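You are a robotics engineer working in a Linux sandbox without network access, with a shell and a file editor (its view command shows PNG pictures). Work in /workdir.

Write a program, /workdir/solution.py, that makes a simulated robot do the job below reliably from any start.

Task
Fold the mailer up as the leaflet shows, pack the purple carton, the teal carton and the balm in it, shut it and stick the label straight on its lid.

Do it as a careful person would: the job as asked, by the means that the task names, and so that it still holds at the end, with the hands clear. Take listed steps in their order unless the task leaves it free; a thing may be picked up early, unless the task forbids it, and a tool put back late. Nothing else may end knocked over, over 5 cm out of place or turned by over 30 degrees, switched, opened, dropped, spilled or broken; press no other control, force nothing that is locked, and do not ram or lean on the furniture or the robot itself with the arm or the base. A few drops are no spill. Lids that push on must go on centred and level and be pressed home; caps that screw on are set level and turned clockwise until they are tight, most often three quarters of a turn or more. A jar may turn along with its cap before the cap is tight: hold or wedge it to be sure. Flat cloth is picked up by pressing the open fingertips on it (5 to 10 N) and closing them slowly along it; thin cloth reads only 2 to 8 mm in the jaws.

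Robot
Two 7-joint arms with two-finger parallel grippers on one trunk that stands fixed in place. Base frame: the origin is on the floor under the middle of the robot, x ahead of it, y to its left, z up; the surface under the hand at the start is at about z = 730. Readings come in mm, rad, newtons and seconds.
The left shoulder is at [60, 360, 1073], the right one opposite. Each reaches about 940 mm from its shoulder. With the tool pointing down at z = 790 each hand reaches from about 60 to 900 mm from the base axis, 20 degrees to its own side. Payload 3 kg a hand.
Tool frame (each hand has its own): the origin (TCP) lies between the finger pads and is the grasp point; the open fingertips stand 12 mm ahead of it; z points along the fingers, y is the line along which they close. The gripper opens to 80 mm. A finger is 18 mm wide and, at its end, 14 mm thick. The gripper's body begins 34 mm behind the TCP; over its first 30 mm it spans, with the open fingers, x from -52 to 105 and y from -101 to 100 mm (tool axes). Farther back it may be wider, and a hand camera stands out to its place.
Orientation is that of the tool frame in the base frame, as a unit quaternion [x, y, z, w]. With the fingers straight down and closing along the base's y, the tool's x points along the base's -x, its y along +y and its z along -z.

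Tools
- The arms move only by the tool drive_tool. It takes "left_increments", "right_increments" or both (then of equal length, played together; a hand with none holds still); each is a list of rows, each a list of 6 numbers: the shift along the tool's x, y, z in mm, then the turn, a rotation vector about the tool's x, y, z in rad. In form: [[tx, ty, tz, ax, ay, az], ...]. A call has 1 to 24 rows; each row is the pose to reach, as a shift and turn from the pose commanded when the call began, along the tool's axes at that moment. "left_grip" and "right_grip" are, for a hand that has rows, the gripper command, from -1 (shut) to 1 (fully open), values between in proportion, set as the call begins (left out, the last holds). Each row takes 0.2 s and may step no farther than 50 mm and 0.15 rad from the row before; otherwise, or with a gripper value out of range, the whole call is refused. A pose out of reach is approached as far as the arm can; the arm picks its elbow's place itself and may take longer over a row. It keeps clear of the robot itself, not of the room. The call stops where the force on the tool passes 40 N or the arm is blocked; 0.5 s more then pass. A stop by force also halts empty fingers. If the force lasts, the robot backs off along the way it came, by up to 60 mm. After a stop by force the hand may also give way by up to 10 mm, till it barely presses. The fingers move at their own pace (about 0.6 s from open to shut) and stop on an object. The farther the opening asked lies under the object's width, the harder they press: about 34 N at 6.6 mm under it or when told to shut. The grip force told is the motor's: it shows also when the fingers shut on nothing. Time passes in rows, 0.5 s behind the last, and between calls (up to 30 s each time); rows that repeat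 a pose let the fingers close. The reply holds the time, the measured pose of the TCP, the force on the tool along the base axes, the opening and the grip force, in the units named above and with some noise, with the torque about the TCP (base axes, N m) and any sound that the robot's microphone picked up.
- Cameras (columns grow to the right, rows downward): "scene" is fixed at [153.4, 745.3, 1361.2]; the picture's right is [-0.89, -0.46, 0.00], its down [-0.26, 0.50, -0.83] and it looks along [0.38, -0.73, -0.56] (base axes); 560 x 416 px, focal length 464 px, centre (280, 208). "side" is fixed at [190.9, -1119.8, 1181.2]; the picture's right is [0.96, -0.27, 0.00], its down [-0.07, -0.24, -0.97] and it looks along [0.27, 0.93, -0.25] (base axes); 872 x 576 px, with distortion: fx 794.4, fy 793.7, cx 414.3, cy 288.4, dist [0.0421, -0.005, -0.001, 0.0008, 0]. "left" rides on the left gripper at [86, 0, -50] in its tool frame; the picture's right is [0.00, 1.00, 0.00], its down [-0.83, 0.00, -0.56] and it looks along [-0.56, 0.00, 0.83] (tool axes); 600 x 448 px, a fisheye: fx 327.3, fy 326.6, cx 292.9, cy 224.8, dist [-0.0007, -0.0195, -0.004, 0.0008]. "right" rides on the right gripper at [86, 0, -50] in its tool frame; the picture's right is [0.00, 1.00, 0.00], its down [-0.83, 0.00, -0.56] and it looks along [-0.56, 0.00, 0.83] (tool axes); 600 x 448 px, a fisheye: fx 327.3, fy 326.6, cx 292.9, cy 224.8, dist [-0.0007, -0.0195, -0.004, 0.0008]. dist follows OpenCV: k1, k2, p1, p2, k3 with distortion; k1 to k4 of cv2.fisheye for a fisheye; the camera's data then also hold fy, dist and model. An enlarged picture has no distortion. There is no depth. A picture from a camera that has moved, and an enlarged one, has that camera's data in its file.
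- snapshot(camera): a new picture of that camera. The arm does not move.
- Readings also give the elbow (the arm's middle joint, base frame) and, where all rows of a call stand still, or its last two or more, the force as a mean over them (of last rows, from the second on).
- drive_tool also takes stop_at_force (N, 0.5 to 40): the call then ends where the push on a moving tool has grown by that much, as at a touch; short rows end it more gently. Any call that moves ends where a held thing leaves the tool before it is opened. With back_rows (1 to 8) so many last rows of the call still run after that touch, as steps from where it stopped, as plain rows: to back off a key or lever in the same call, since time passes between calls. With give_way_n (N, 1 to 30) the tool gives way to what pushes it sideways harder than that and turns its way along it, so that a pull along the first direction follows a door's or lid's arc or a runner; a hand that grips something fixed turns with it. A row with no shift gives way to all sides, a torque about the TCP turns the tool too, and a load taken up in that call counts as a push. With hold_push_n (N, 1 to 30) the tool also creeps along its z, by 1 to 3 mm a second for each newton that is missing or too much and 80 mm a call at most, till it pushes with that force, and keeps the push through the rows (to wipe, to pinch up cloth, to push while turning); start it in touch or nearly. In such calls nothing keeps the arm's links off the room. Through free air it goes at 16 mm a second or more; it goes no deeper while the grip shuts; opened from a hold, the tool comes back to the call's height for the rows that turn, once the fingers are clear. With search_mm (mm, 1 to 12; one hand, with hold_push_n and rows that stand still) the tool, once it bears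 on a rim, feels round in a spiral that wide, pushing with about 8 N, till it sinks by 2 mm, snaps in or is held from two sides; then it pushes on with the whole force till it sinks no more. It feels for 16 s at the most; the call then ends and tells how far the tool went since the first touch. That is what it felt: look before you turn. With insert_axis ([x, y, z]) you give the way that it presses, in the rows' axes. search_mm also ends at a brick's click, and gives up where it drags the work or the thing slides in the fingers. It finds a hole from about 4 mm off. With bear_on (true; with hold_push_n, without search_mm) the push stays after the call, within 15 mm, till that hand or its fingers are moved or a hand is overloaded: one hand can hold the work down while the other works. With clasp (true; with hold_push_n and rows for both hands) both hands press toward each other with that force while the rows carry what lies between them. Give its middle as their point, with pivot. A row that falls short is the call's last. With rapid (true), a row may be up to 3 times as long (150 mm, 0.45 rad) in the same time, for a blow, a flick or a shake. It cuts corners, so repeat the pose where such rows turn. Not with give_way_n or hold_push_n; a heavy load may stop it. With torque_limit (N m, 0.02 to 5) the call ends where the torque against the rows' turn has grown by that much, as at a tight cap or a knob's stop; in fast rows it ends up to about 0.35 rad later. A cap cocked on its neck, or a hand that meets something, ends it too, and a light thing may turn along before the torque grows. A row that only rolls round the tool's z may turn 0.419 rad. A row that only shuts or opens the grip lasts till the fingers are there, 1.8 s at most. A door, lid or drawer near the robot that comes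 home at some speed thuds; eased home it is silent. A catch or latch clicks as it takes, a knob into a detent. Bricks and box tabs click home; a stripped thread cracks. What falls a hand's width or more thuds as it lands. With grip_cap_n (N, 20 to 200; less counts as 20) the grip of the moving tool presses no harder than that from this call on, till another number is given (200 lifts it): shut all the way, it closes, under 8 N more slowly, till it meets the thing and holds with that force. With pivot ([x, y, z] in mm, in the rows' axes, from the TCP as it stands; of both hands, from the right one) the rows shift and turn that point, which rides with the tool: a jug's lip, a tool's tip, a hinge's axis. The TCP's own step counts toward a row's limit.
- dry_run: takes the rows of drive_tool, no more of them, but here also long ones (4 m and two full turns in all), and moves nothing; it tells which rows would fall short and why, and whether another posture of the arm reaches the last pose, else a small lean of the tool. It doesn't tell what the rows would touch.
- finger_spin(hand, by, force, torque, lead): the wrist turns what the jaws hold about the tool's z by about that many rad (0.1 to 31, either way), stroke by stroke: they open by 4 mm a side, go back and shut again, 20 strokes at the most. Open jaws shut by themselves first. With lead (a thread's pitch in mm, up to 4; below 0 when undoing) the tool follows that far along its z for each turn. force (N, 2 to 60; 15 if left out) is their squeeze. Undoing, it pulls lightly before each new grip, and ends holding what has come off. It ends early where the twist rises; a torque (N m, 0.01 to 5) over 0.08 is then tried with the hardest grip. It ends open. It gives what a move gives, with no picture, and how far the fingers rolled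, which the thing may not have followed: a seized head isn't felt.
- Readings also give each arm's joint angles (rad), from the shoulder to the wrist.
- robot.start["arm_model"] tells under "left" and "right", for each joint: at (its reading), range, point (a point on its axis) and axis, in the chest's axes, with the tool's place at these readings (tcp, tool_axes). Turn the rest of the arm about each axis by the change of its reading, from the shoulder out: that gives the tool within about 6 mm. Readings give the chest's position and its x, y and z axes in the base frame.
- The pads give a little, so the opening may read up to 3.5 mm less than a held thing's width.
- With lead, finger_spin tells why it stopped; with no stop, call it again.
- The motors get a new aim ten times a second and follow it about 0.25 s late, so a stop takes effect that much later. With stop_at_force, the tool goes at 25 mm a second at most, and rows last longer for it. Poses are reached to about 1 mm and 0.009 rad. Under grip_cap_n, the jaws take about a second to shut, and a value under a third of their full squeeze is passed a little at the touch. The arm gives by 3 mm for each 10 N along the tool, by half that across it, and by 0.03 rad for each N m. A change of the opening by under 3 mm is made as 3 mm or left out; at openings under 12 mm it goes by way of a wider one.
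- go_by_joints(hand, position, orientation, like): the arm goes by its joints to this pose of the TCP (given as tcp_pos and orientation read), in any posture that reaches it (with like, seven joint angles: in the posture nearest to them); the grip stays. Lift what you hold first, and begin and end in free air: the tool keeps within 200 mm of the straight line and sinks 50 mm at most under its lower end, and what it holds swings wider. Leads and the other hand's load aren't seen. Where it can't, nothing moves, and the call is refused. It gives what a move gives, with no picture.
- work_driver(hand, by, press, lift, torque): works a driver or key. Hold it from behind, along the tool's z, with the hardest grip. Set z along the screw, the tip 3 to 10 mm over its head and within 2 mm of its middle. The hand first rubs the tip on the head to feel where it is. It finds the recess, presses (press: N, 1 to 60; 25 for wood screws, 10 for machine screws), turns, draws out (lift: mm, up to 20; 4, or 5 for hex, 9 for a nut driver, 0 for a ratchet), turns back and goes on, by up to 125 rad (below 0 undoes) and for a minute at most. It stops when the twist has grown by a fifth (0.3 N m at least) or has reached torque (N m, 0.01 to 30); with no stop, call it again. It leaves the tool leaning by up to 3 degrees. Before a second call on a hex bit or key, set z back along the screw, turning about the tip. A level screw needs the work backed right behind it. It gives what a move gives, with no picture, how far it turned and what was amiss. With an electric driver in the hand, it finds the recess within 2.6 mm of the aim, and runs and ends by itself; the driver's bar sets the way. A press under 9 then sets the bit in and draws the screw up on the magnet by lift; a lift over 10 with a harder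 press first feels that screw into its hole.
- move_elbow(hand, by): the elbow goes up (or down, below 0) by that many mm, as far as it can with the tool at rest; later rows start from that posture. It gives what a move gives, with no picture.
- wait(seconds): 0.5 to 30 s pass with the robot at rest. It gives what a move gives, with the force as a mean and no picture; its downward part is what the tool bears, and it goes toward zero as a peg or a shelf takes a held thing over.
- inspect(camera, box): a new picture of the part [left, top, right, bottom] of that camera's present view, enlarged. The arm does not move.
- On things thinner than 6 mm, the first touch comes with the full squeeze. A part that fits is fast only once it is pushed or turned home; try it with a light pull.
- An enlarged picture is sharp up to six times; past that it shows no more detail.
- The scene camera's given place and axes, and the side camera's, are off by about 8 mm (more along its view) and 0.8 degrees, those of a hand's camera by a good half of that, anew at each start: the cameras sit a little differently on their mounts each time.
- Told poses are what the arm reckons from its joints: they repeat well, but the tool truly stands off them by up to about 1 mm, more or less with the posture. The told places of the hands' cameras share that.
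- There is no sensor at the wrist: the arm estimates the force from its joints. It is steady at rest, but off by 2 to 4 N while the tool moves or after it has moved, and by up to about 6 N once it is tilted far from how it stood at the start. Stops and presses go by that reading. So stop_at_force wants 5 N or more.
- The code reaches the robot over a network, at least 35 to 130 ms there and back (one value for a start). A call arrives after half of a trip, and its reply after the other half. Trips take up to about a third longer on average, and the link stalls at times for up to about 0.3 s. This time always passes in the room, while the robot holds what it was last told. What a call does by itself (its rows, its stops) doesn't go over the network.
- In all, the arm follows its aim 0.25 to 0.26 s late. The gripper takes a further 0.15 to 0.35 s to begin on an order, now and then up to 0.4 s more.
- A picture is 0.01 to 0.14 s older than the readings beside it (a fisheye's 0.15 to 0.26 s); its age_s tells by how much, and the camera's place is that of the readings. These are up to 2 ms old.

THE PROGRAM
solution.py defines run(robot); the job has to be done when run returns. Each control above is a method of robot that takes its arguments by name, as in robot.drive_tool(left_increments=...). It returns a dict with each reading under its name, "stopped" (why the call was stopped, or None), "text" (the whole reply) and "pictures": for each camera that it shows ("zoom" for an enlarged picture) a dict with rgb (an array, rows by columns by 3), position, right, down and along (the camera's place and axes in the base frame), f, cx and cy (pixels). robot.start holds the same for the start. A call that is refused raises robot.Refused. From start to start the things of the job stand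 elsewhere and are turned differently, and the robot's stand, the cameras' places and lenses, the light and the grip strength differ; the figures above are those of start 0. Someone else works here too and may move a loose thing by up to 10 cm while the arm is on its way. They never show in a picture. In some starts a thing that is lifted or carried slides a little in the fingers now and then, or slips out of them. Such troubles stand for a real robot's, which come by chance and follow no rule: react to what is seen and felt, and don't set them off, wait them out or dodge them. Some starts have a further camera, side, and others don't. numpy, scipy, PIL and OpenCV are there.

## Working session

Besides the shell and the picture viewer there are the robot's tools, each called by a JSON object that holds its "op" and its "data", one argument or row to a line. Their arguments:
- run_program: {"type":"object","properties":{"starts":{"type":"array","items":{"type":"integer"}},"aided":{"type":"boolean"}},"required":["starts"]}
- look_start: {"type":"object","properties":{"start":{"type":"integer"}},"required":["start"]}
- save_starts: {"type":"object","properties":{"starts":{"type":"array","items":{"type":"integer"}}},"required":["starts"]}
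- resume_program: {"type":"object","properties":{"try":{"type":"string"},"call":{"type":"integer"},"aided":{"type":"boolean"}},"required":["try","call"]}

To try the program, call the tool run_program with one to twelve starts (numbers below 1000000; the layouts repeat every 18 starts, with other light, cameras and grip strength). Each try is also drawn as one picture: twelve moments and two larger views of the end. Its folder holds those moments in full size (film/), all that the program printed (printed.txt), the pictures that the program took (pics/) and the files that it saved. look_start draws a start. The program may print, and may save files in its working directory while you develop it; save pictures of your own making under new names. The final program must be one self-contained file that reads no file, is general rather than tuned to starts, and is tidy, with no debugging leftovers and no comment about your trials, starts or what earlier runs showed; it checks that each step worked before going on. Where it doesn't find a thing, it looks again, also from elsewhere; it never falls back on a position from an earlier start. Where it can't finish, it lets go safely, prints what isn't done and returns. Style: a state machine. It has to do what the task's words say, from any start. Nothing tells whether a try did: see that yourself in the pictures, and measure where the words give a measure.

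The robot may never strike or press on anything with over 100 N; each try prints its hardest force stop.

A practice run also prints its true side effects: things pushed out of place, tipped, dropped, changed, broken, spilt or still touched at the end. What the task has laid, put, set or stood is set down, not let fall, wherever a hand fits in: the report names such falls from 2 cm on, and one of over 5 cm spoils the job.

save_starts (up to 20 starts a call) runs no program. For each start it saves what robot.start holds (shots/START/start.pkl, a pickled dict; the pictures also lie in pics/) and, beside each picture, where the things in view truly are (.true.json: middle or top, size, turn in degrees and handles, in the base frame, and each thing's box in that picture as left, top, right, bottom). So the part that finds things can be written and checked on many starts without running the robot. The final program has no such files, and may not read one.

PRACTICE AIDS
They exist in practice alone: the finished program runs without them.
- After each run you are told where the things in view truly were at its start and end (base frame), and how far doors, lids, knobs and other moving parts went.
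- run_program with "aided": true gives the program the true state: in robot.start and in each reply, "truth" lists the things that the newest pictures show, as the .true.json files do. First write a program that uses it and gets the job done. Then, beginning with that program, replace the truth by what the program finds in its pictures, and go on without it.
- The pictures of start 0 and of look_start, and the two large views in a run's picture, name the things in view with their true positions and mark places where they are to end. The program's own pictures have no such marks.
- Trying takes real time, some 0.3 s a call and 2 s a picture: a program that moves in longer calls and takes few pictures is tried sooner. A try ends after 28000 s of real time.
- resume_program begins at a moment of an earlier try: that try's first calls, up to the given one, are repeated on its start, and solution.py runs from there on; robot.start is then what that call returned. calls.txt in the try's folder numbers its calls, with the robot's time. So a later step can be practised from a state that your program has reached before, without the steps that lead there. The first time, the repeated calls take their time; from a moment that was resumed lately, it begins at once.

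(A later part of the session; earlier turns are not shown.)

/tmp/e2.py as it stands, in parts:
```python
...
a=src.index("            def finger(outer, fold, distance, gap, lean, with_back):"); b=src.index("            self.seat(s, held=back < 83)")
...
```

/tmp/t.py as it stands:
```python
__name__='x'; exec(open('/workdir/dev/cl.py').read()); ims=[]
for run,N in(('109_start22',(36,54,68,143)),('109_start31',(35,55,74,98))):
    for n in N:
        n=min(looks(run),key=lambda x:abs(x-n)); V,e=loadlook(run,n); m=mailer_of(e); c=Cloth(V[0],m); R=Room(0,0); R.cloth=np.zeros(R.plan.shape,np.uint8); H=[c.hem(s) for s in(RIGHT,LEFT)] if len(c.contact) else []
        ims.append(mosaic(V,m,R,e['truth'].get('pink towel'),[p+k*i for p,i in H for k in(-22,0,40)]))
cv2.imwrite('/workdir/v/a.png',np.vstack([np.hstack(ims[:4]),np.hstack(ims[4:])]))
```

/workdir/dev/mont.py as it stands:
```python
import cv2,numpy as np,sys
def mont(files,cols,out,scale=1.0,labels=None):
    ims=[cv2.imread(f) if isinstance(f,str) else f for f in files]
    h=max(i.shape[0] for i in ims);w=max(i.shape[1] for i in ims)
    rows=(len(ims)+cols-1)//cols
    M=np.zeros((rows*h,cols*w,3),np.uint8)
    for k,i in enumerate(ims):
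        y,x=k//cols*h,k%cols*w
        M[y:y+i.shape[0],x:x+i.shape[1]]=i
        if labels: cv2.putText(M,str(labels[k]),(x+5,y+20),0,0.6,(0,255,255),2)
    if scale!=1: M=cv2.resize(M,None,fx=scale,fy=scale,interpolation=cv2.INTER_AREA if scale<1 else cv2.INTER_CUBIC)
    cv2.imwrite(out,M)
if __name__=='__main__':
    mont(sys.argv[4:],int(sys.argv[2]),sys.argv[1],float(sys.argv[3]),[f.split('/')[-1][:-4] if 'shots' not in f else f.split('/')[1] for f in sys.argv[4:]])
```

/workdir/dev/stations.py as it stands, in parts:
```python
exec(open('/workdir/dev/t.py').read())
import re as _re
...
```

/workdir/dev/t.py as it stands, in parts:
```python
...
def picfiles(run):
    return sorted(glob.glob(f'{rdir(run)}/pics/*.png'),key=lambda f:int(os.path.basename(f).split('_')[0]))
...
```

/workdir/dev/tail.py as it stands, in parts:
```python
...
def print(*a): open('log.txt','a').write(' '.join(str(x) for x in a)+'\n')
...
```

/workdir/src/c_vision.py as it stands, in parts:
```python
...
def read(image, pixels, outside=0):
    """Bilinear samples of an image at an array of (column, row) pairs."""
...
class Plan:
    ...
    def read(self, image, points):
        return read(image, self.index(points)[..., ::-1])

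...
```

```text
truly, at the start (base frame, mm): mailer middle [472.0, 239.0, 732.0], turned -53.0 degrees; purple carton middle [651.0, -127.0, 749.0], turned -143.0 degrees; mailer inside top [475.0, 241.0, 733.0], turned -53.0 degrees; teal carton middle [619.0, -80.0, 749.0], turned -145.0 degrees; balm middle [587.0, -34.0, 747.0], turned -148.0 degrees; label middle [354.0, -116.0, 805.0], turned -94.0 degrees; mailer back wall middle [546.0, 294.0, 732.0], turned to 0.0 degrees (shut 90.0, open 0.0); mailer left outer wall middle [394.0, 343.0, 732.0], turned to -0.0 degrees (shut 90.0, open 0.0); mailer front wall middle [397.0, 183.0, 732.0], turned to -0.0 degrees (shut 90.0, open 0.0); mailer left back ear middle [472.0, 391.0, 732.0], turned to -0.0 degrees (shut 90.0, open 0.0); mailer left front ear middle [325.0, 282.0, 732.0], turned to -0.0 degrees (shut 90.0, open 0.0); mailer left wall top middle [373.0, 371.0, 732.0], turned to 0.0 degrees (shut 90.0, open 0.0); mailer right outer wall middle [549.0, 134.0, 732.0], turned to 0.0 degrees (shut 90.0, open 0.0); mailer left inner wall middle [352.0, 398.0, 732.0], turned to 0.0 degrees (shut 90.0, open 0.0); goods board middle [619.0, -80.0, 733.0], turned -145.0 degrees; mailer right back ear middle [618.0, 195.0, 732.0], turned to 0.0 degrees (shut 90.0, open 0.0)
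truly, at the end (base frame, mm): mailer middle [454.0, 146.0, 731.0], turned -90.0 degrees; purple carton middle [458.0, 99.0, 746.0], turned -179.0 degrees; mailer inside top [458.0, 146.0, 733.0], turned -90.0 degrees; teal carton middle [456.0, 147.0, 746.0], turned -179.0 degrees; balm middle [454.0, 195.0, 744.0], turned -180.0 degrees; label middle [458.0, 130.0, 794.0], turned -90.0 degrees; mailer right wall top middle [455.0, 51.0, 795.0], turned to 81.0 degrees (shut 90.0, open 0.0); mailer left wall top middle [453.0, 241.0, 795.0], turned to 82.1 degrees (shut 90.0, open 0.0); label feeder middle [392.0, -118.0, 767.0], turned -94.0 degrees; mailer right outer wall middle [455.0, 47.0, 763.0], turned to 89.6 degrees (shut 90.0, open 0.0); mailer right back ear middle [488.0, 51.0, 761.0], turned to 89.6 degrees (shut 90.0, open 0.0); mailer left lid wing middle [454.0, 233.0, 769.0], turned to 89.6 degrees (shut 90.0, open 0.0); mailer right lid wing middle [455.0, 61.0, 769.0], turned to 95.4 degrees (shut 90.0, open 0.0); mailer left outer wall middle [453.0, 244.0, 763.0], turned to 89.6 degrees (shut 90.0, open 0.0); mailer left back ear middle [487.0, 241.0, 761.0], turned to 89.6 degrees (shut 90.0, open 0.0); mailer right inner wall middle [455.0, 54.0, 765.0], turned to 98.3 degrees (shut 90.0, open 0.0)
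truly, parts that move: mailer back wall turns from 90 (shut) to 0 (open) degrees: 0 at the start, 0 to 139.5 on the way, 90.7 at the end; mailer left outer wall turns from 90 (shut) to 0 (open) degrees: -0 at the start, -1 to 90.4 on the way, 89.6 at the end; mailer front wall turns from 90 (shut) to 0 (open) degrees: -0 at the start, -0 to 145.8 on the way, 89.4 at the end; mailer left back ear turns from 90 (shut) to 0 (open) degrees: -0 at the start, -9.8 to 140.1 on the way, 89.6 at the end; mailer left front ear turns from 90 (shut) to 0 (open) degrees: -0 at the start, -10.8 to 139.2 on the way, 89.5 at the end; mailer left wall top turns from 90 (shut) to 0 (open) degrees: 0 at the start, -0.2 to 98.4 on the way, 82.1 at the end; mailer right outer wall turns from 90 (shut) to 0 (open) degrees: 0 at the start, -1 to 90.4 on the way, 89.6 at the end; mailer left inner wall turns from 90 (shut) to 0 (open) degrees: 0 at the start, 0 to 104.2 on the way, 97.2 at the end

start 298: the program ran to its end; ended at 835 s after 517 calls; force stops 0; side effects: none; picture: runs/144_start298/film.png
truly, at the start (base frame, mm): mailer middle [491.0, 289.0, 732.0], turned -101.0 degrees; purple carton middle [719.0, -14.0, 749.0], turned -94.0 degrees; mailer inside top [495.0, 289.0, 733.0], turned -101.0 degrees; teal carton middle [662.0, -8.0, 749.0], turned -96.0 degrees; balm middle [606.0, -2.0, 747.0], turned -99.0 degrees; label middle [366.0, -79.0, 805.0], turned -95.0 degrees; swatch stick middle [679.0, -268.0, 748.0], turned 89.0 degrees; swatch stick middle [641.0, -268.0, 748.0], turned 91.0 degrees; goods board middle [662.0, -8.0, 733.0], turned -96.0 degrees; swatch stick middle [713.0, -268.0, 748.0], turned 90.0 degrees; swatch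 stick middle [608.0, -268.0, 748.0], turned 90.0 degrees; mailer left outer wall middle [516.0, 417.0, 732.0], turned to -0.0 degrees (shut 90.0, open 0.0); mailer left wall top middle [523.0, 451.0, 732.0], turned to 0.7 degrees (shut 90.0, open 0.0); swatch stick middle [746.0, -268.0, 748.0], turned 91.0 degrees; swatch stick middle [574.0, -268.0, 748.0], turned 89.0 degrees; mailer left inner wall middle [530.0, 485.0, 732.0], turned to 0.6 degrees (shut 90.0, open 0.0)
truly, at the end (base frame, mm): mailer middle [452.0, 183.0, 731.0], turned -90.0 degrees; purple carton middle [456.0, 135.0, 746.0], turned -179.0 degrees; mailer inside top [456.0, 183.0, 733.0], turned -90.0 degrees; teal carton middle [453.0, 184.0, 746.0], turned -179.0 degrees; balm middle [452.0, 232.0, 744.0], turned -179.0 degrees; label middle [455.0, 167.0, 794.0], turned -90.0 degrees; mailer left wall top middle [452.0, 278.0, 795.0], turned to 85.9 degrees (shut 90.0, open 0.0); mailer right wall top middle [453.0, 88.0, 795.0], turned to 85.2 degrees (shut 90.0, open 0.0); label feeder middle [404.0, -82.0, 767.0], turned -95.0 degrees; mailer left lid wing middle [453.0, 270.0, 769.0], turned to 89.5 degrees (shut 90.0, open 0.0); mailer left outer wall middle [452.0, 282.0, 763.0], turned to 89.6 degrees (shut 90.0, open 0.0); mailer left back ear middle [486.0, 278.0, 761.0], turned to 89.6 degrees (shut 90.0, open 0.0); mailer right outer wall middle [453.0, 84.0, 763.0], turned to 89.6 degrees (shut 90.0, open 0.0); mailer right back ear middle [486.0, 88.0, 761.0], turned to 89.6 degrees (shut 90.0, open 0.0); mailer right lid wing middle [453.0, 98.0, 769.0], turned to 95.5 degrees (shut 90.0, open 0.0); mailer left inner wall middle [452.0, 274.0, 764.0], turned to 93.4 degrees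 (shut 90.0, open 0.0)
truly, parts that move: mailer left outer wall turns from 90 (shut) to 0 (open) degrees: -0 at the start, -0 to 90.4 on the way, 89.6 at the end; mailer left wall top turns from 90 (shut) to 0 (open) degrees: 0.7 at the start, -0.2 to 98.6 on the way, 85.9 at the end; mailer left inner wall turns from 90 (shut) to 0 (open) degrees: 0.6 at the start, 0.1 to 103.2 on the way, 93.4 at the end; mailer front wall turns from 90 (shut) to 0 (open) degrees: 0 at the start, 0 to 146.1 on the way, 89.4 at the end; mailer right front ear turns from 90 (shut) to 0 (open) degrees: -0 at the start, -26.9 to 136.8 on the way, 89.5 at the end; mailer right outer wall turns from 90 (shut) to 0 (open) degrees: 0.1 at the start, -2.3 to 90.4 on the way, 89.6 at the end; mailer left front ear turns from 90 (shut) to 0 (open) degrees: -0 at the start, -11.3 to 138.5 on the way, 89.5 at the end; mailer right wall top turns from 90 (shut) to 0 (open) degrees: -0 at the start, -0 to 98.1 on the way, 85.2 at the end

start 299: the program ran to its end; ended at 1230 s after 795 calls; force stops 3, the hardest at 40 N; side effects: none; picture: runs/144_start299/film.png
truly, at the start (base frame, mm): mailer middle [455.0, 212.0, 732.0], turned -98.0 degrees; purple carton middle [692.0, -166.0, 749.0], turned -89.0 degrees; mailer inside top [459.0, 212.0, 733.0], turned -98.0 degrees; teal carton middle [635.0, -164.0, 749.0], turned -91.0 degrees; balm middle [579.0, -163.0, 747.0], turned -94.0 degrees; label middle [354.0, -224.0, 805.0], turned -71.0 degrees; swatch stick middle [524.0, -368.0, 748.0], turned 89.0 degrees; swatch stick middle [558.0, -368.0, 748.0], turned 90.0 degrees; label feeder middle [389.0, -211.0, 767.0], turned -71.0 degrees; swatch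 stick middle [592.0, -368.0, 748.0], turned 91.0 degrees; swatch stick middle [629.0, -368.0, 748.0], turned 89.0 degrees; stick rest middle [610.0, -370.0, 737.0], turned -90.0 degrees; goods board middle [635.0, -164.0, 733.0], turned -91.0 degrees; swatch stick middle [663.0, -368.0, 748.0], turned 90.0 degrees; swatch stick middle [697.0, -368.0, 748.0], turned 91.0 degrees; mailer back wall middle [547.0, 200.0, 732.0], turned to -0.2 degrees (shut 90.0, open 0.0)
truly, at the end (base frame, mm): mailer middle [450.0, 119.0, 731.0], turned -90.0 degrees; purple carton middle [452.0, 70.0, 746.0], turned -180.0 degrees; mailer inside top [454.0, 119.0, 733.0], turned -90.0 degrees; teal carton middle [453.0, 119.0, 746.0], turned -179.0 degrees; balm middle [452.0, 168.0, 744.0], turned -180.0 degrees; label middle [454.0, 102.0, 794.0], turned -90.0 degrees; mailer right wall top middle [450.0, 23.0, 795.0], turned to 82.3 degrees (shut 90.0, open 0.0); mailer left wall top middle [451.0, 214.0, 795.0], turned to 87.5 degrees (shut 90.0, open 0.0); mailer right outer wall middle [450.0, 20.0, 763.0], turned to 89.6 degrees (shut 90.0, open 0.0); mailer right back ear middle [483.0, 23.0, 761.0], turned to 89.6 degrees (shut 90.0, open 0.0); mailer right lid wing middle [451.0, 33.0, 769.0], turned to 94.4 degrees (shut 90.0, open 0.0); mailer left lid wing middle [451.0, 206.0, 769.0], turned to 89.4 degrees (shut 90.0, open 0.0); mailer left outer wall middle [451.0, 217.0, 763.0], turned to 89.6 degrees (shut 90.0, open 0.0); mailer left back ear middle [484.0, 213.0, 761.0], turned to 89.6 degrees (shut 90.0, open 0.0); mailer right inner wall middle [450.0, 27.0, 764.0], turned to 97.0 degrees (shut 90.0, open 0.0); mailer left inner wall middle [451.0, 210.0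, 764.0], turned to 91.8 degrees (shut 90.0, open 0.0)
truly, parts that move: mailer back wall turns from 90 (shut) to 0 (open) degrees: -0.2 at the start, -0.6 to 138.9 on the way, 90.7 at the end; mailer front wall turns from 90 (shut) to 0 (open) degrees: 0 at the start, -1.4 to 148 on the way, 89.4 at the end; mailer left front ear turns from 90 (shut) to 0 (open) degrees: -0 at the start, -14.4 to 139.2 on the way, 89.5 at the end; mailer left outer wall turns from 90 (shut) to 0 (open) degrees: 1.4 at the start, -0 to 90.4 on the way, 89.6 at the end; mailer right inner wall turns from 90 (shut) to 0 (open) degrees: 0.1 at the start, 0 to 107 on the way, 97 at the end; mailer left wall top turns from 90 (shut) to 0 (open) degrees: 1.5 at the start, -0.2 to 98.7 on the way, 87.5 at the end; mailer left inner wall turns from 90 (shut) to 0 (open) degrees: 1.3 at the start, 0.1 to 102.7 on the way, 91.8 at the end; mailer right wall top turns from 90 (shut) to 0 (open) degrees: 0.1 at the start, -0.2 to 98.7 on the way, 82.3 at the end
fold_wings: a wing does not rise
lay_in: the arm was stopped: stopped in row 17 (right hand): the held thing left the tool; the commanded pose is now the measured one

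start 300: the program ran to its end; ended at 844 s after 515 calls; force stops 0; side effects: none; picture: runs/144_start300/film.png
truly, at the start (base frame, mm): mailer middle [495.0, 188.0, 731.0], turned -66.0 degrees; purple carton middle [752.0, -180.0, 749.0], turned -146.0 degrees; mailer inside top [498.0, 189.0, 733.0], turned -66.0 degrees; teal carton middle [722.0, -132.0, 749.0], turned -148.0 degrees; balm middle [693.0, -84.0, 747.0], turned -151.0 degrees; label middle [419.0, -147.0, 805.0], turned -108.0 degrees; mailer back wall middle [580.0, 226.0, 731.0], turned to -0.0 degrees (shut 90.0, open 0.0); label feeder middle [455.0, -159.0, 767.0], turned -108.0 degrees; mailer left back ear middle [529.0, 337.0, 731.0], turned to 0.0 degrees (shut 90.0, open 0.0); mailer lid middle [663.0, 262.0, 731.0], turned to -0.0 degrees (shut 90.0, open 0.0); mailer left lid wing middle [619.0, 364.0, 731.0], turned to 0.0 degrees (shut 90.0, open 0.0); mailer left outer wall middle [442.0, 307.0, 731.0], turned to 0.0 degrees (shut 90.0, open 0.0); mailer right back ear middle [628.0, 113.0, 731.0], turned to 0.0 degrees (shut 90.0, open 0.0); mailer left wall top middle [428.0, 339.0, 731.0], turned to 0.0 degrees (shut 90.0, open 0.0); mailer right lid wing middle [709.0, 162.0, 731.0], turned to 0.0 degrees (shut 90.0, open 0.0); mailer tuck flap middle [744.0, 298.0, 731.0], turned to -0.0 degrees (shut 90.0, open 0.0)
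truly, at the end (base frame, mm): mailer middle [455.0, 143.0, 731.0], turned -90.0 degrees; purple carton middle [458.0, 96.0, 746.0], turned -180.0 degrees; mailer inside top [459.0, 143.0, 733.0], turned -90.0 degrees; teal carton middle [458.0, 143.0, 746.0], turned -179.0 degrees; balm middle [456.0, 193.0, 744.0], turned -179.0 degrees; label middle [458.0, 126.0, 794.0], turned -90.0 degrees; mailer left wall top middle [455.0, 238.0, 795.0], turned to 88.2 degrees (shut 90.0, open 0.0); mailer right wall top middle [456.0, 48.0, 795.0], turned to 83.3 degrees (shut 90.0, open 0.0); label feeder middle [455.0, -159.0, 767.0], turned -108.0 degrees; mailer left lid wing middle [456.0, 230.0, 769.0], turned to 89.4 degrees (shut 90.0, open 0.0); mailer left outer wall middle [455.0, 242.0, 763.0], turned to 89.6 degrees (shut 90.0, open 0.0); mailer left back ear middle [489.0, 238.0, 761.0], turned to 89.5 degrees (shut 90.0, open 0.0); mailer left inner wall middle [455.0, 235.0, 764.0], turned to 91.1 degrees (shut 90.0, open 0.0); mailer right outer wall middle [456.0, 45.0, 763.0], turned to 89.6 degrees (shut 90.0, open 0.0); mailer right back ear middle [489.0, 48.0, 761.0], turned to 89.6 degrees (shut 90.0, open 0.0); mailer right lid wing middle [456.0, 58.0, 769.0], turned to 94.4 degrees (shut 90.0, open 0.0)
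truly, parts that move: mailer back wall turns from 90 (shut) to 0 (open) degrees: -0 at the start, -0.1 to 138.6 on the way, 90.7 at the end; mailer left back ear turns from 90 (shut) to 0 (open) degrees: 0 at the start, -7.9 to 140 on the way, 89.5 at the end; mailer lid turns from 90 (shut) to 0 (open) degrees: -0 at the start, -140 to 91.5 on the way, 91.5 at the end; mailer left lid wing turns from 90 (shut) to 0 (open) degrees: 0 at the start, 0 to 168.8 on the way, 89.4 at the end; mailer left outer wall turns from 90 (shut) to 0 (open) degrees: 0 at the start, -0.5 to 90.4 on the way, 89.6 at the end; mailer right back ear turns from 90 (shut) to 0 (open) degrees: 0 at the start, -7.9 to 140.2 on the way, 89.6 at the end; mailer left wall top turns from 90 (shut) to 0 (open) degrees: 0 at the start, -0.2 to 98.8 on the way, 88.2 at the end; mailer right lid wing turns from 90 (shut) to 0 (open) degrees: 0 at the start, 0 to 169.7 on the way, 94.4 at the end

start 301: the program ran to its end; ended at 924 s after 570 calls; force stops 0; side effects: none; picture: runs/144_start301/film.png
truly, at the start (base frame, mm): mailer middle [452.0, 232.0, 732.0], turned -106.0 degrees; purple carton middle [698.0, -30.0, 749.0], turned -73.0 degrees; mailer inside top [455.0, 231.0, 733.0], turned -106.0 degrees; teal carton middle [643.0, -45.0, 749.0], turned -75.0 degrees; balm middle [589.0, -60.0, 747.0], turned -78.0 degrees; label middle [372.0, -163.0, 805.0], turned -82.0 degrees; mailer left back ear middle [574.0, 324.0, 732.0], turned to -0.0 degrees (shut 90.0, open 0.0); mailer left lid wing middle [660.0, 287.0, 732.0], turned to -0.0 degrees (shut 90.0, open 0.0); mailer left outer wall middle [488.0, 357.0, 732.0], turned to 1.0 degrees (shut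 90.0, open 0.0); mailer back wall middle [541.0, 206.0, 732.0], turned to -0.1 degrees (shut 90.0, open 0.0); mailer left wall top middle [497.0, 390.0, 733.0], turned to 1.3 degrees (shut 90.0, open 0.0); mailer lid middle [629.0, 181.0, 732.0], turned to 0.1 degrees (shut 90.0, open 0.0); mailer left inner wall middle [507.0, 423.0, 735.0], turned to 1.3 degrees (shut 90.0, open 0.0); mailer tuck flap middle [713.0, 156.0, 732.0], turned to -0.0 degrees (shut 90.0, open 0.0); pink towel middle [558.0, 535.0, 753.0], its own corners [[614.0, 623.0, 733.0], [502.0, 549.0, 732.0], [438.0, 488.0, 733.0], [725.0, 544.0, 733.0]], 30% lying open; swatch stick middle [608.0, -318.0, 748.0], turned 90.0 degrees
truly, at the end (base frame, mm): mailer middle [457.0, 155.0, 731.0], turned -91.0 degrees; purple carton middle [458.0, 105.0, 746.0], turned -180.0 degrees; mailer inside top [461.0, 155.0, 733.0], turned -91.0 degrees; teal carton middle [458.0, 153.0, 746.0], turned 180.0 degrees; balm middle [458.0, 203.0, 744.0], turned 180.0 degrees; label middle [458.0, 138.0, 794.0], turned -91.0 degrees; mailer left wall top middle [458.0, 250.0, 795.0], turned to 89.6 degrees (shut 90.0, open 0.0); mailer right wall top middle [455.0, 60.0, 795.0], turned to 83.8 degrees (shut 90.0, open 0.0); mailer left lid wing middle [459.0, 242.0, 769.0], turned to 89.6 degrees (shut 90.0, open 0.0); mailer left outer wall middle [458.0, 253.0, 763.0], turned to 89.6 degrees (shut 90.0, open 0.0); mailer right back ear middle [489.0, 59.0, 761.0], turned to 89.6 degrees (shut 90.0, open 0.0); mailer right outer wall middle [455.0, 56.0, 763.0], turned to 89.6 degrees (shut 90.0, open 0.0); mailer left back ear middle [492.0, 249.0, 761.0], turned to 89.5 degrees (shut 90.0, open 0.0);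 mailer right lid wing middle [456.0, 70.0, 769.0], turned to 94.5 degrees (shut 90.0, open 0.0); mailer right inner wall middle [455.0, 63.0, 764.0], turned to 95.5 degrees (shut 90.0, open 0.0); mailer left inner wall middle [458.0, 246.0, 764.0], turned to 89.8 degrees (shut 90.0, open 0.0)
truly, parts that move: mailer left back ear turns from 90 (shut) to 0 (open) degrees: -0 at the start, -8.4 to 139.8 on the way, 89.5 at the end; mailer left lid wing turns from 90 (shut) to 0 (open) degrees: -0 at the start, -0 to 171.7 on the way, 89.6 at the end; mailer left outer wall turns from 90 (shut) to 0 (open) degrees: 1 at the start, -0.4 to 90.4 on the way, 89.6 at the end; mailer back wall turns from 90 (shut) to 0 (open) degrees: -0.1 at the start, -0.1 to 138.8 on the way, 90.7 at the end; mailer left wall top turns from 90 (shut) to 0 (open) degrees: 1.3 at the start, -0.2 to 98.6 on the way, 89.6 at the end; mailer lid turns from 90 (shut) to 0 (open) degrees: 0.1 at the start, -140 to 91.5 on the way, 91.5 at the end; mailer left inner wall turns from 90 (shut) to 0 (open) degrees: 1.3 at the start, 0.1 to 103.9 on the way, 89.8 at the end; mailer tuck flap turns from 90 (shut) to 0 (open) degrees: -0 at the start, -0 to 126.3 on the way, 88.1 at the end

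start 302: the program ran to its end; ended at 905 s after 545 calls; force stops 0; side effects: none; picture: runs/144_start302/film.png
truly, at the start (base frame, mm): mailer middle [461.0, 299.0, 732.0], turned -52.0 degrees; purple carton middle [698.0, -56.0, 749.0], turned -72.0 degrees; mailer inside top [464.0, 301.0, 733.0], turned -52.0 degrees; teal carton middle [643.0, -71.0, 749.0], turned -75.0 degrees; balm middle [589.0, -86.0, 747.0], turned -78.0 degrees; label middle [331.0, -57.0, 805.0], turned -100.0 degrees; swatch stick middle [558.0, -268.0, 748.0], turned 90.0 degrees; swatch stick middle [524.0, -268.0, 748.0], turned 89.0 degrees; swatch stick middle [592.0, -268.0, 748.0], turned 91.0 degrees; goods board middle [643.0, -71.0, 733.0], turned -75.0 degrees; label feeder middle [369.0, -64.0, 767.0], turned -100.0 degrees; swatch stick middle [629.0, -268.0, 748.0], turned 89.0 degrees; swatch stick middle [663.0, -268.0, 748.0], turned 90.0 degrees; stick rest middle [610.0, -270.0, 737.0], turned -90.0 degrees; swatch stick middle [697.0, -268.0, 748.0], turned 91.0 degrees; mailer left outer wall middle [380.0, 400.0, 732.0], turned to 0.0 degrees (shut 90.0, open 0.0)
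truly, at the end (base frame, mm): mailer middle [455.0, 169.0, 731.0], turned -89.0 degrees; purple carton middle [459.0, 120.0, 746.0], turned -179.0 degrees; mailer inside top [459.0, 169.0, 733.0], turned -89.0 degrees; teal carton middle [456.0, 170.0, 746.0], turned -179.0 degrees; balm middle [455.0, 218.0, 744.0], turned -178.0 degrees; label middle [458.0, 152.0, 794.0], turned -90.0 degrees; mailer right wall top middle [456.0, 74.0, 795.0], turned to 80.9 degrees (shut 90.0, open 0.0); mailer left wall top middle [454.0, 264.0, 795.0], turned to 82.7 degrees (shut 90.0, open 0.0); mailer left lid wing middle [454.0, 256.0, 769.0], turned to 89.6 degrees (shut 90.0, open 0.0); mailer left back ear middle [487.0, 264.0, 761.0], turned to 89.6 degrees (shut 90.0, open 0.0); mailer left outer wall middle [454.0, 267.0, 763.0], turned to 89.6 degrees (shut 90.0, open 0.0); mailer right outer wall middle [456.0, 70.0, 763.0], turned to 89.6 degrees (shut 90.0, open 0.0); mailer right lid wing middle [456.0, 84.0, 769.0], turned to 95.0 degrees (shut 90.0, open 0.0); mailer right back ear middle [489.0, 74.0, 761.0], turned to 89.6 degrees (shut 90.0, open 0.0); mailer right inner wall middle [456.0, 77.0, 765.0], turned to 98.3 degrees (shut 90.0, open 0.0); mailer left inner wall middle [454.0, 260.0, 764.0], turned to 96.6 degrees (shut 90.0, open 0.0)
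truly, parts that move: mailer left outer wall turns from 90 (shut) to 0 (open) degrees: 0 at the start, -0.1 to 90.4 on the way, 89.6 at the end; mailer front wall turns from 90 (shut) to 0 (open) degrees: 0 at the start, 0 to 146.8 on the way, 89.4 at the end; mailer left front ear turns from 90 (shut) to 0 (open) degrees: 0 at the start, -12.3 to 139.5 on the way, 89.5 at the end; mailer right front ear turns from 90 (shut) to 0 (open) degrees: 0 at the start, -27.9 to 137.5 on the way, 89.5 at the end; mailer back wall turns from 90 (shut) to 0 (open) degrees: -0 at the start, -0 to 139.3 on the way, 90.7 at the end; mailer left wall top turns from 90 (shut) to 0 (open) degrees: -0 at the start, -0.2 to 98.4 on the way, 82.7 at the end; mailer right outer wall turns from 90 (shut) to 0 (open) degrees: 0 at the start, -1.9 to 90.4 on the way, 89.6 at the end; mailer left back ear turns from 90 (shut) to 0 (open) degrees: 0 at the start, -9.3 to 140.1 on the way, 89.6 at the end
pick: the balm has been moved

start 303: the program ran to its end; ended at 838 s after 504 calls; force stops 0; side effects: none; picture: runs/144_start303/film.png
truly, at the start (base frame, mm): mailer middle [534.0, 110.0, 731.0], turned -74.0 degrees; purple carton middle [611.0, -195.0, 749.0], turned 68.0 degrees; mailer inside top [538.0, 111.0, 733.0], turned -74.0 degrees; teal carton middle [663.0, -218.0, 749.0], turned 66.0 degrees; balm middle [714.0, -242.0, 747.0], turned 63.0 degrees; label middle [411.0, -248.0, 805.0], turned -93.0 degrees; label feeder middle [449.0, -250.0, 767.0], turned -93.0 degrees; mailer left outer wall middle [499.0, 235.0, 731.0], turned to 0.0 degrees (shut 90.0, open 0.0); mailer back wall middle [624.0, 135.0, 731.0], turned to -0.0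 degrees (shut 90.0, open 0.0); mailer left back ear middle [589.0, 253.0, 731.0], turned to 0.0 degrees (shut 90.0, open 0.0); mailer left wall top middle [489.0, 269.0, 731.0], turned to 0.0 degrees (shut 90.0, open 0.0); mailer front wall middle [445.0, 85.0, 731.0], turned to 0.0 degrees (shut 90.0, open 0.0); mailer left front ear middle [412.0, 203.0, 731.0], turned to -0.0 degrees (shut 90.0, open 0.0); swatch stick middle [624.0, -418.0, 748.0], turned 89.0 degrees; mailer left inner wall middle [480.0, 302.0, 731.0], turned to 0.0 degrees (shut 90.0, open 0.0); goods board middle [663.0, -218.0, 733.0], turned 66.0 degrees
truly, at the end (base frame, mm): mailer middle [462.0, 113.0, 731.0], turned -91.0 degrees; purple carton middle [463.0, 66.0, 746.0], turned 0.0 degrees; mailer inside top [466.0, 113.0, 733.0], turned -91.0 degrees; teal carton middle [464.0, 114.0, 746.0], turned -1.0 degrees; balm middle [465.0, 163.0, 744.0], turned 0.0 degrees; label middle [464.0, 97.0, 794.0], turned -91.0 degrees; mailer left wall top middle [464.0, 208.0, 795.0], turned to 81.2 degrees (shut 90.0, open 0.0); mailer right wall top middle [461.0, 18.0, 795.0], turned to 81.1 degrees (shut 90.0, open 0.0); mailer left lid wing middle [464.0, 200.0, 769.0], turned to 89.8 degrees (shut 90.0, open 0.0); mailer left outer wall middle [464.0, 212.0, 763.0], turned to 89.6 degrees (shut 90.0, open 0.0); mailer left back ear middle [497.0, 208.0, 761.0], turned to 89.6 degrees (shut 90.0, open 0.0); mailer right back ear middle [494.0, 18.0, 761.0], turned to 89.6 degrees (shut 90.0, open 0.0); mailer right outer wall middle [461.0, 15.0, 763.0], turned to 89.6 degrees (shut 90.0, open 0.0); mailer left inner wall middle [464.0, 205.0, 765.0], turned to 98.0 degrees (shut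 90.0, open 0.0); mailer right lid wing middle [462.0, 28.0, 769.0], turned to 95.5 degrees (shut 90.0, open 0.0); mailer right inner wall middle [461.0, 22.0, 765.0], turned to 98.1 degrees (shut 90.0, open 0.0)
truly, parts that move: mailer left outer wall turns from 90 (shut) to 0 (open) degrees: 0 at the start, 0 to 90.4 on the way, 89.6 at the end; mailer back wall turns from 90 (shut) to 0 (open) degrees: -0 at the start, -0 to 138.2 on the way, 90.7 at the end; mailer left back ear turns from 90 (shut) to 0 (open) degrees: 0 at the start, -7 to 139.9 on the way, 89.6 at the end; mailer left wall top turns from 90 (shut) to 0 (open) degrees: 0 at the start, -0.2 to 98.9 on the way, 81.2 at the end; mailer front wall turns from 90 (shut) to 0 (open) degrees: 0 at the start, 0 to 143 on the way, 89.4 at the end; mailer left front ear turns from 90 (shut) to 0 (open) degrees: -0 at the start, -5.6 to 138.6 on the way, 89.5 at the end; mailer left inner wall turns from 90 (shut) to 0 (open) degrees: 0 at the start, 0 to 104.2 on the way, 98 at the end; mailer right front ear turns from 90 (shut) to 0 (open) degrees: -0 at the start, -18.2 to 137 on the way, 89.5 at the end

start 304: the program ran to its end; ended at 851 s after 501 calls; force stops 1, the hardest at 40 N; side effects: none; picture: runs/144_start304/film.png
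truly, at the start (base frame, mm): mailer middle [541.0, 50.0, 731.0], turned -76.0 degrees; purple carton middle [751.0, -235.0, 749.0], turned 143.0 degrees; mailer inside top [545.0, 51.0, 733.0], turned -76.0 degrees; teal carton middle [787.0, -191.0, 749.0], turned 141.0 degrees; balm middle [822.0, -147.0, 747.0], turned 138.0 degrees; label middle [527.0, -254.0, 805.0], turned -77.0 degrees; label feeder middle [565.0, -246.0, 767.0], turned -77.0 degrees; mailer left lid wing middle [693.0, 203.0, 731.0], turned to 0.0 degrees (shut 90.0, open 0.0); mailer left back ear middle [600.0, 191.0, 731.0], turned to 0.0 degrees (shut 90.0, open 0.0); swatch stick middle [674.0, -418.0, 748.0], turned 89.0 degrees; mailer lid middle [720.0, 96.0, 731.0], turned to -0.0 degrees (shut 90.0, open 0.0); mailer back wall middle [632.0, 73.0, 731.0], turned to -0.0 degrees (shut 90.0, open 0.0); swatch stick middle [708.0, -418.0, 748.0], turned 90.0 degrees; mailer right inner wall middle [591.0, -143.0, 731.0], turned to 0.0 degrees (shut 90.0, open 0.0); mailer left outer wall middle [509.0, 176.0, 731.0], turned to 0.0 degrees (shut 90.0, open 0.0); mailer left wall top middle [500.0, 209.0, 731.0], turned to 0.0 degrees (shut 90.0, open 0.0)
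truly, at the end (base frame, mm): mailer middle [457.0, 115.0, 731.0], turned -92.0 degrees; purple carton middle [460.0, 66.0, 746.0], turned 179.0 degrees; mailer inside top [461.0, 115.0, 733.0], turned -92.0 degrees; teal carton middle [461.0, 116.0, 746.0], turned 178.0 degrees; balm middle [461.0, 164.0, 744.0], turned 179.0 degrees; label middle [457.0, 98.0, 794.0], turned -91.0 degrees; mailer left wall top middle [460.0, 210.0, 795.0], turned to 82.4 degrees (shut 90.0, open 0.0); mailer right wall top middle [454.0, 20.0, 795.0], turned to 81.3 degrees (shut 90.0, open 0.0); mailer left lid wing middle [460.0, 202.0, 769.0], turned to 90.1 degrees (shut 90.0, open 0.0); mailer left outer wall middle [460.0, 214.0, 763.0], turned to 89.6 degrees (shut 90.0, open 0.0); mailer left back ear middle [493.0, 209.0, 761.0], turned to 89.6 degrees (shut 90.0, open 0.0); mailer left inner wall middle [460.0, 206.0, 764.0], turned to 96.9 degrees (shut 90.0, open 0.0); mailer right back ear middle [488.0, 19.0, 761.0], turned to 89.6 degrees (shut 90.0, open 0.0); mailer right outer wall middle [454.0, 17.0, 763.0], turned to 89.6 degrees (shut 90.0, open 0.0); mailer right lid wing middle [455.0, 30.0, 769.0], turned to 95.4 degrees (shut 90.0, open 0.0); mailer right inner wall middle [454.0, 24.0, 765.0], turned to 98.0 degrees (shut 90.0, open 0.0)
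truly, parts that move: mailer left lid wing turns from 90 (shut) to 0 (open) degrees: 0 at the start, 0 to 170.7 on the way, 90.1 at the end; mailer left back ear turns from 90 (shut) to 0 (open) degrees: 0 at the start, -9.7 to 139.8 on the way, 89.6 at the end; mailer lid turns from 90 (shut) to 0 (open) degrees: -0 at the start, -140 to 91.5 on the way, 91.5 at the end; mailer back wall turns from 90 (shut) to 0 (open) degrees: -0 at the start, -0 to 139.5 on the way, 90.7 at the end; mailer right inner wall turns from 90 (shut) to 0 (open) degrees: 0 at the start, 0 to 110.7 on the way, 98 at the end; mailer left outer wall turns from 90 (shut) to 0 (open) degrees: 0 at the start, -1.1 to 90.4 on the way, 89.6 at the end; mailer left wall top turns from 90 (shut) to 0 (open) degrees: 0 at the start, -0.1 to 98.8 on the way, 82.4 at the end; mailer right front ear turns from 90 (shut) to 0 (open) degrees: -0 at the start, -23.4 to 139 on the way, 89.5 at the end

start 305: the program ran to its end; ended at 859 s after 533 calls; force stops 0; side effects: none; picture: runs/144_start305/film.png
truly, at the start (base frame, mm): mailer middle [495.0, 203.0, 732.0], turned -117.0 degrees; purple carton middle [672.0, -160.0, 749.0], turned -152.0 degrees; mailer inside top [498.0, 201.0, 733.0], turned -117.0 degrees; teal carton middle [647.0, -109.0, 749.0], turned -154.0 degrees; balm middle [622.0, -58.0, 747.0], turned -157.0 degrees; label middle [383.0, -168.0, 805.0], turned -62.0 degrees; label feeder middle [417.0, -150.0, 767.0], turned -62.0 degrees; mailer left inner wall middle [585.0, 380.0, 733.0], turned to 0.7 degrees (shut 90.0, open 0.0); mailer left wall top middle [570.0, 350.0, 732.0], turned to 0.8 degrees (shut 90.0, open 0.0); mailer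 left outer wall middle [554.0, 319.0, 732.0], turned to 0.1 degrees (shut 90.0, open 0.0); swatch stick middle [574.0, -318.0, 748.0], turned 89.0 degrees; swatch stick middle [608.0, -318.0, 748.0], turned 90.0 degrees; mailer left back ear middle [632.0, 270.0, 732.0], turned to 0.1 degrees (shut 90.0, open 0.0); mailer left front ear middle [469.0, 353.0, 732.0], turned to 0.4 degrees (shut 90.0, open 0.0); swatch stick middle [642.0, -318.0, 748.0], turned 91.0 degrees; pink towel middle [557.0, 533.0, 752.0], its own corners [[614.0, 623.0, 733.0], [502.0, 549.0, 732.0], [432.0, 477.0, 733.0], [725.0, 544.0, 733.0]], 32% lying open
truly, at the end (base frame, mm): mailer middle [460.0, 127.0, 731.0], turned -91.0 degrees; purple carton middle [463.0, 79.0, 746.0], turned 178.0 degrees; mailer inside top [464.0, 127.0, 733.0], turned -91.0 degrees; teal carton middle [463.0, 127.0, 746.0], turned 179.0 degrees; balm middle [463.0, 176.0, 744.0], turned 179.0 degrees; label middle [463.0, 110.0, 794.0], turned -92.0 degrees; mailer left wall top middle [462.0, 222.0, 795.0], turned to 89.6 degrees (shut 90.0, open 0.0); mailer right wall top middle [457.0, 32.0, 795.0], turned to 88.0 degrees (shut 90.0, open 0.0); label feeder middle [417.0, -150.0, 767.0], turned -62.0 degrees; mailer left lid wing middle [462.0, 214.0, 769.0], turned to 89.7 degrees (shut 90.0, open 0.0); mailer left outer wall middle [462.0, 226.0, 763.0], turned to 89.6 degrees (shut 90.0, open 0.0); mailer left back ear middle [496.0, 221.0, 761.0], turned to 89.5 degrees (shut 90.0, open 0.0); mailer right back ear middle [491.0, 31.0, 761.0], turned to 89.5 degrees (shut 90.0, open 0.0); mailer left inner wall middle [462.0, 219.0, 764.0], turned to 89.7 degrees (shut 90.0, open 0.0); mailer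 right outer wall middle [457.0, 29.0, 763.0], turned to 89.6 degrees (shut 90.0, open 0.0); mailer right lid wing middle [458.0, 42.0, 769.0], turned to 94.7 degrees (shut 90.0, open 0.0)
truly, parts that move: mailer left inner wall turns from 90 (shut) to 0 (open) degrees: 0.7 at the start, 0.1 to 103.4 on the way, 89.7 at the end; mailer left wall top turns from 90 (shut) to 0 (open) degrees: 0.8 at the start, -0.2 to 98.6 on the way, 89.6 at the end; mailer left outer wall turns from 90 (shut) to 0 (open) degrees: 0.1 at the start, -0.2 to 90.4 on the way, 89.6 at the end; mailer left back ear turns from 90 (shut) to 0 (open) degrees: 0.1 at the start, -7.3 to 139.8 on the way, 89.5 at the end; mailer left front ear turns from 90 (shut) to 0 (open) degrees: 0.4 at the start, -11.7 to 137.8 on the way, 89.5 at the end; mailer front wall turns from 90 (shut) to 0 (open) degrees: 0 at the start, 0 to 146.3 on the way, 89.4 at the end; mailer right inner wall turns from 90 (shut) to 0 (open) degrees: 0 at the start, 0 to 110 on the way, 91.3 at the end; mailer right front ear turns from 90 (shut) to 0 (open) degrees: 0.5 at the start, -27.6 to 138.2 on the way, 89.5 at the end
```

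```bash
cd /workdir && python - <<'EOF'
exec(open('/workdir/dev/t.py').read())
ims=[];L=[]
for s in range(294,306):
    run=f'144_start{s}'; f=picfiles(run)[-1]; ims.append(cv2.imread(f)[60:400,90:510]); L.append(str(s))
    print(s, open(f'runs/{run}/printed.txt').read().strip().replace('\n',' | ')[:300] if os.path.exists(f'runs/{run}/printed.txt') else '')
mont(ims,4,'v/a.png',1,L)
EOF
head -5 runs/144_start299/calls.txt | cut -c1-200; grep -c . runs/144_start299/calls.txt; grep -h -i "thud\|left the tool" runs/144_start*/calls.txt | cut -c1-200 | head
```

```text
294 
295 
296 
297 
298 
299 fold_wings: a wing does not rise | lay_in: the arm was stopped: stopped in row 17 (right hand): the held thing left the tool; the commanded pose is now the measured one
300 
301 
302 pick: the balm has been moved
303 
304 
305 
1 1.8 s drive_tool
2 2.9 s wait
3 3.0 s snapshot
4 3.1 s snapshot
5 6.0 s drive_tool
795
```

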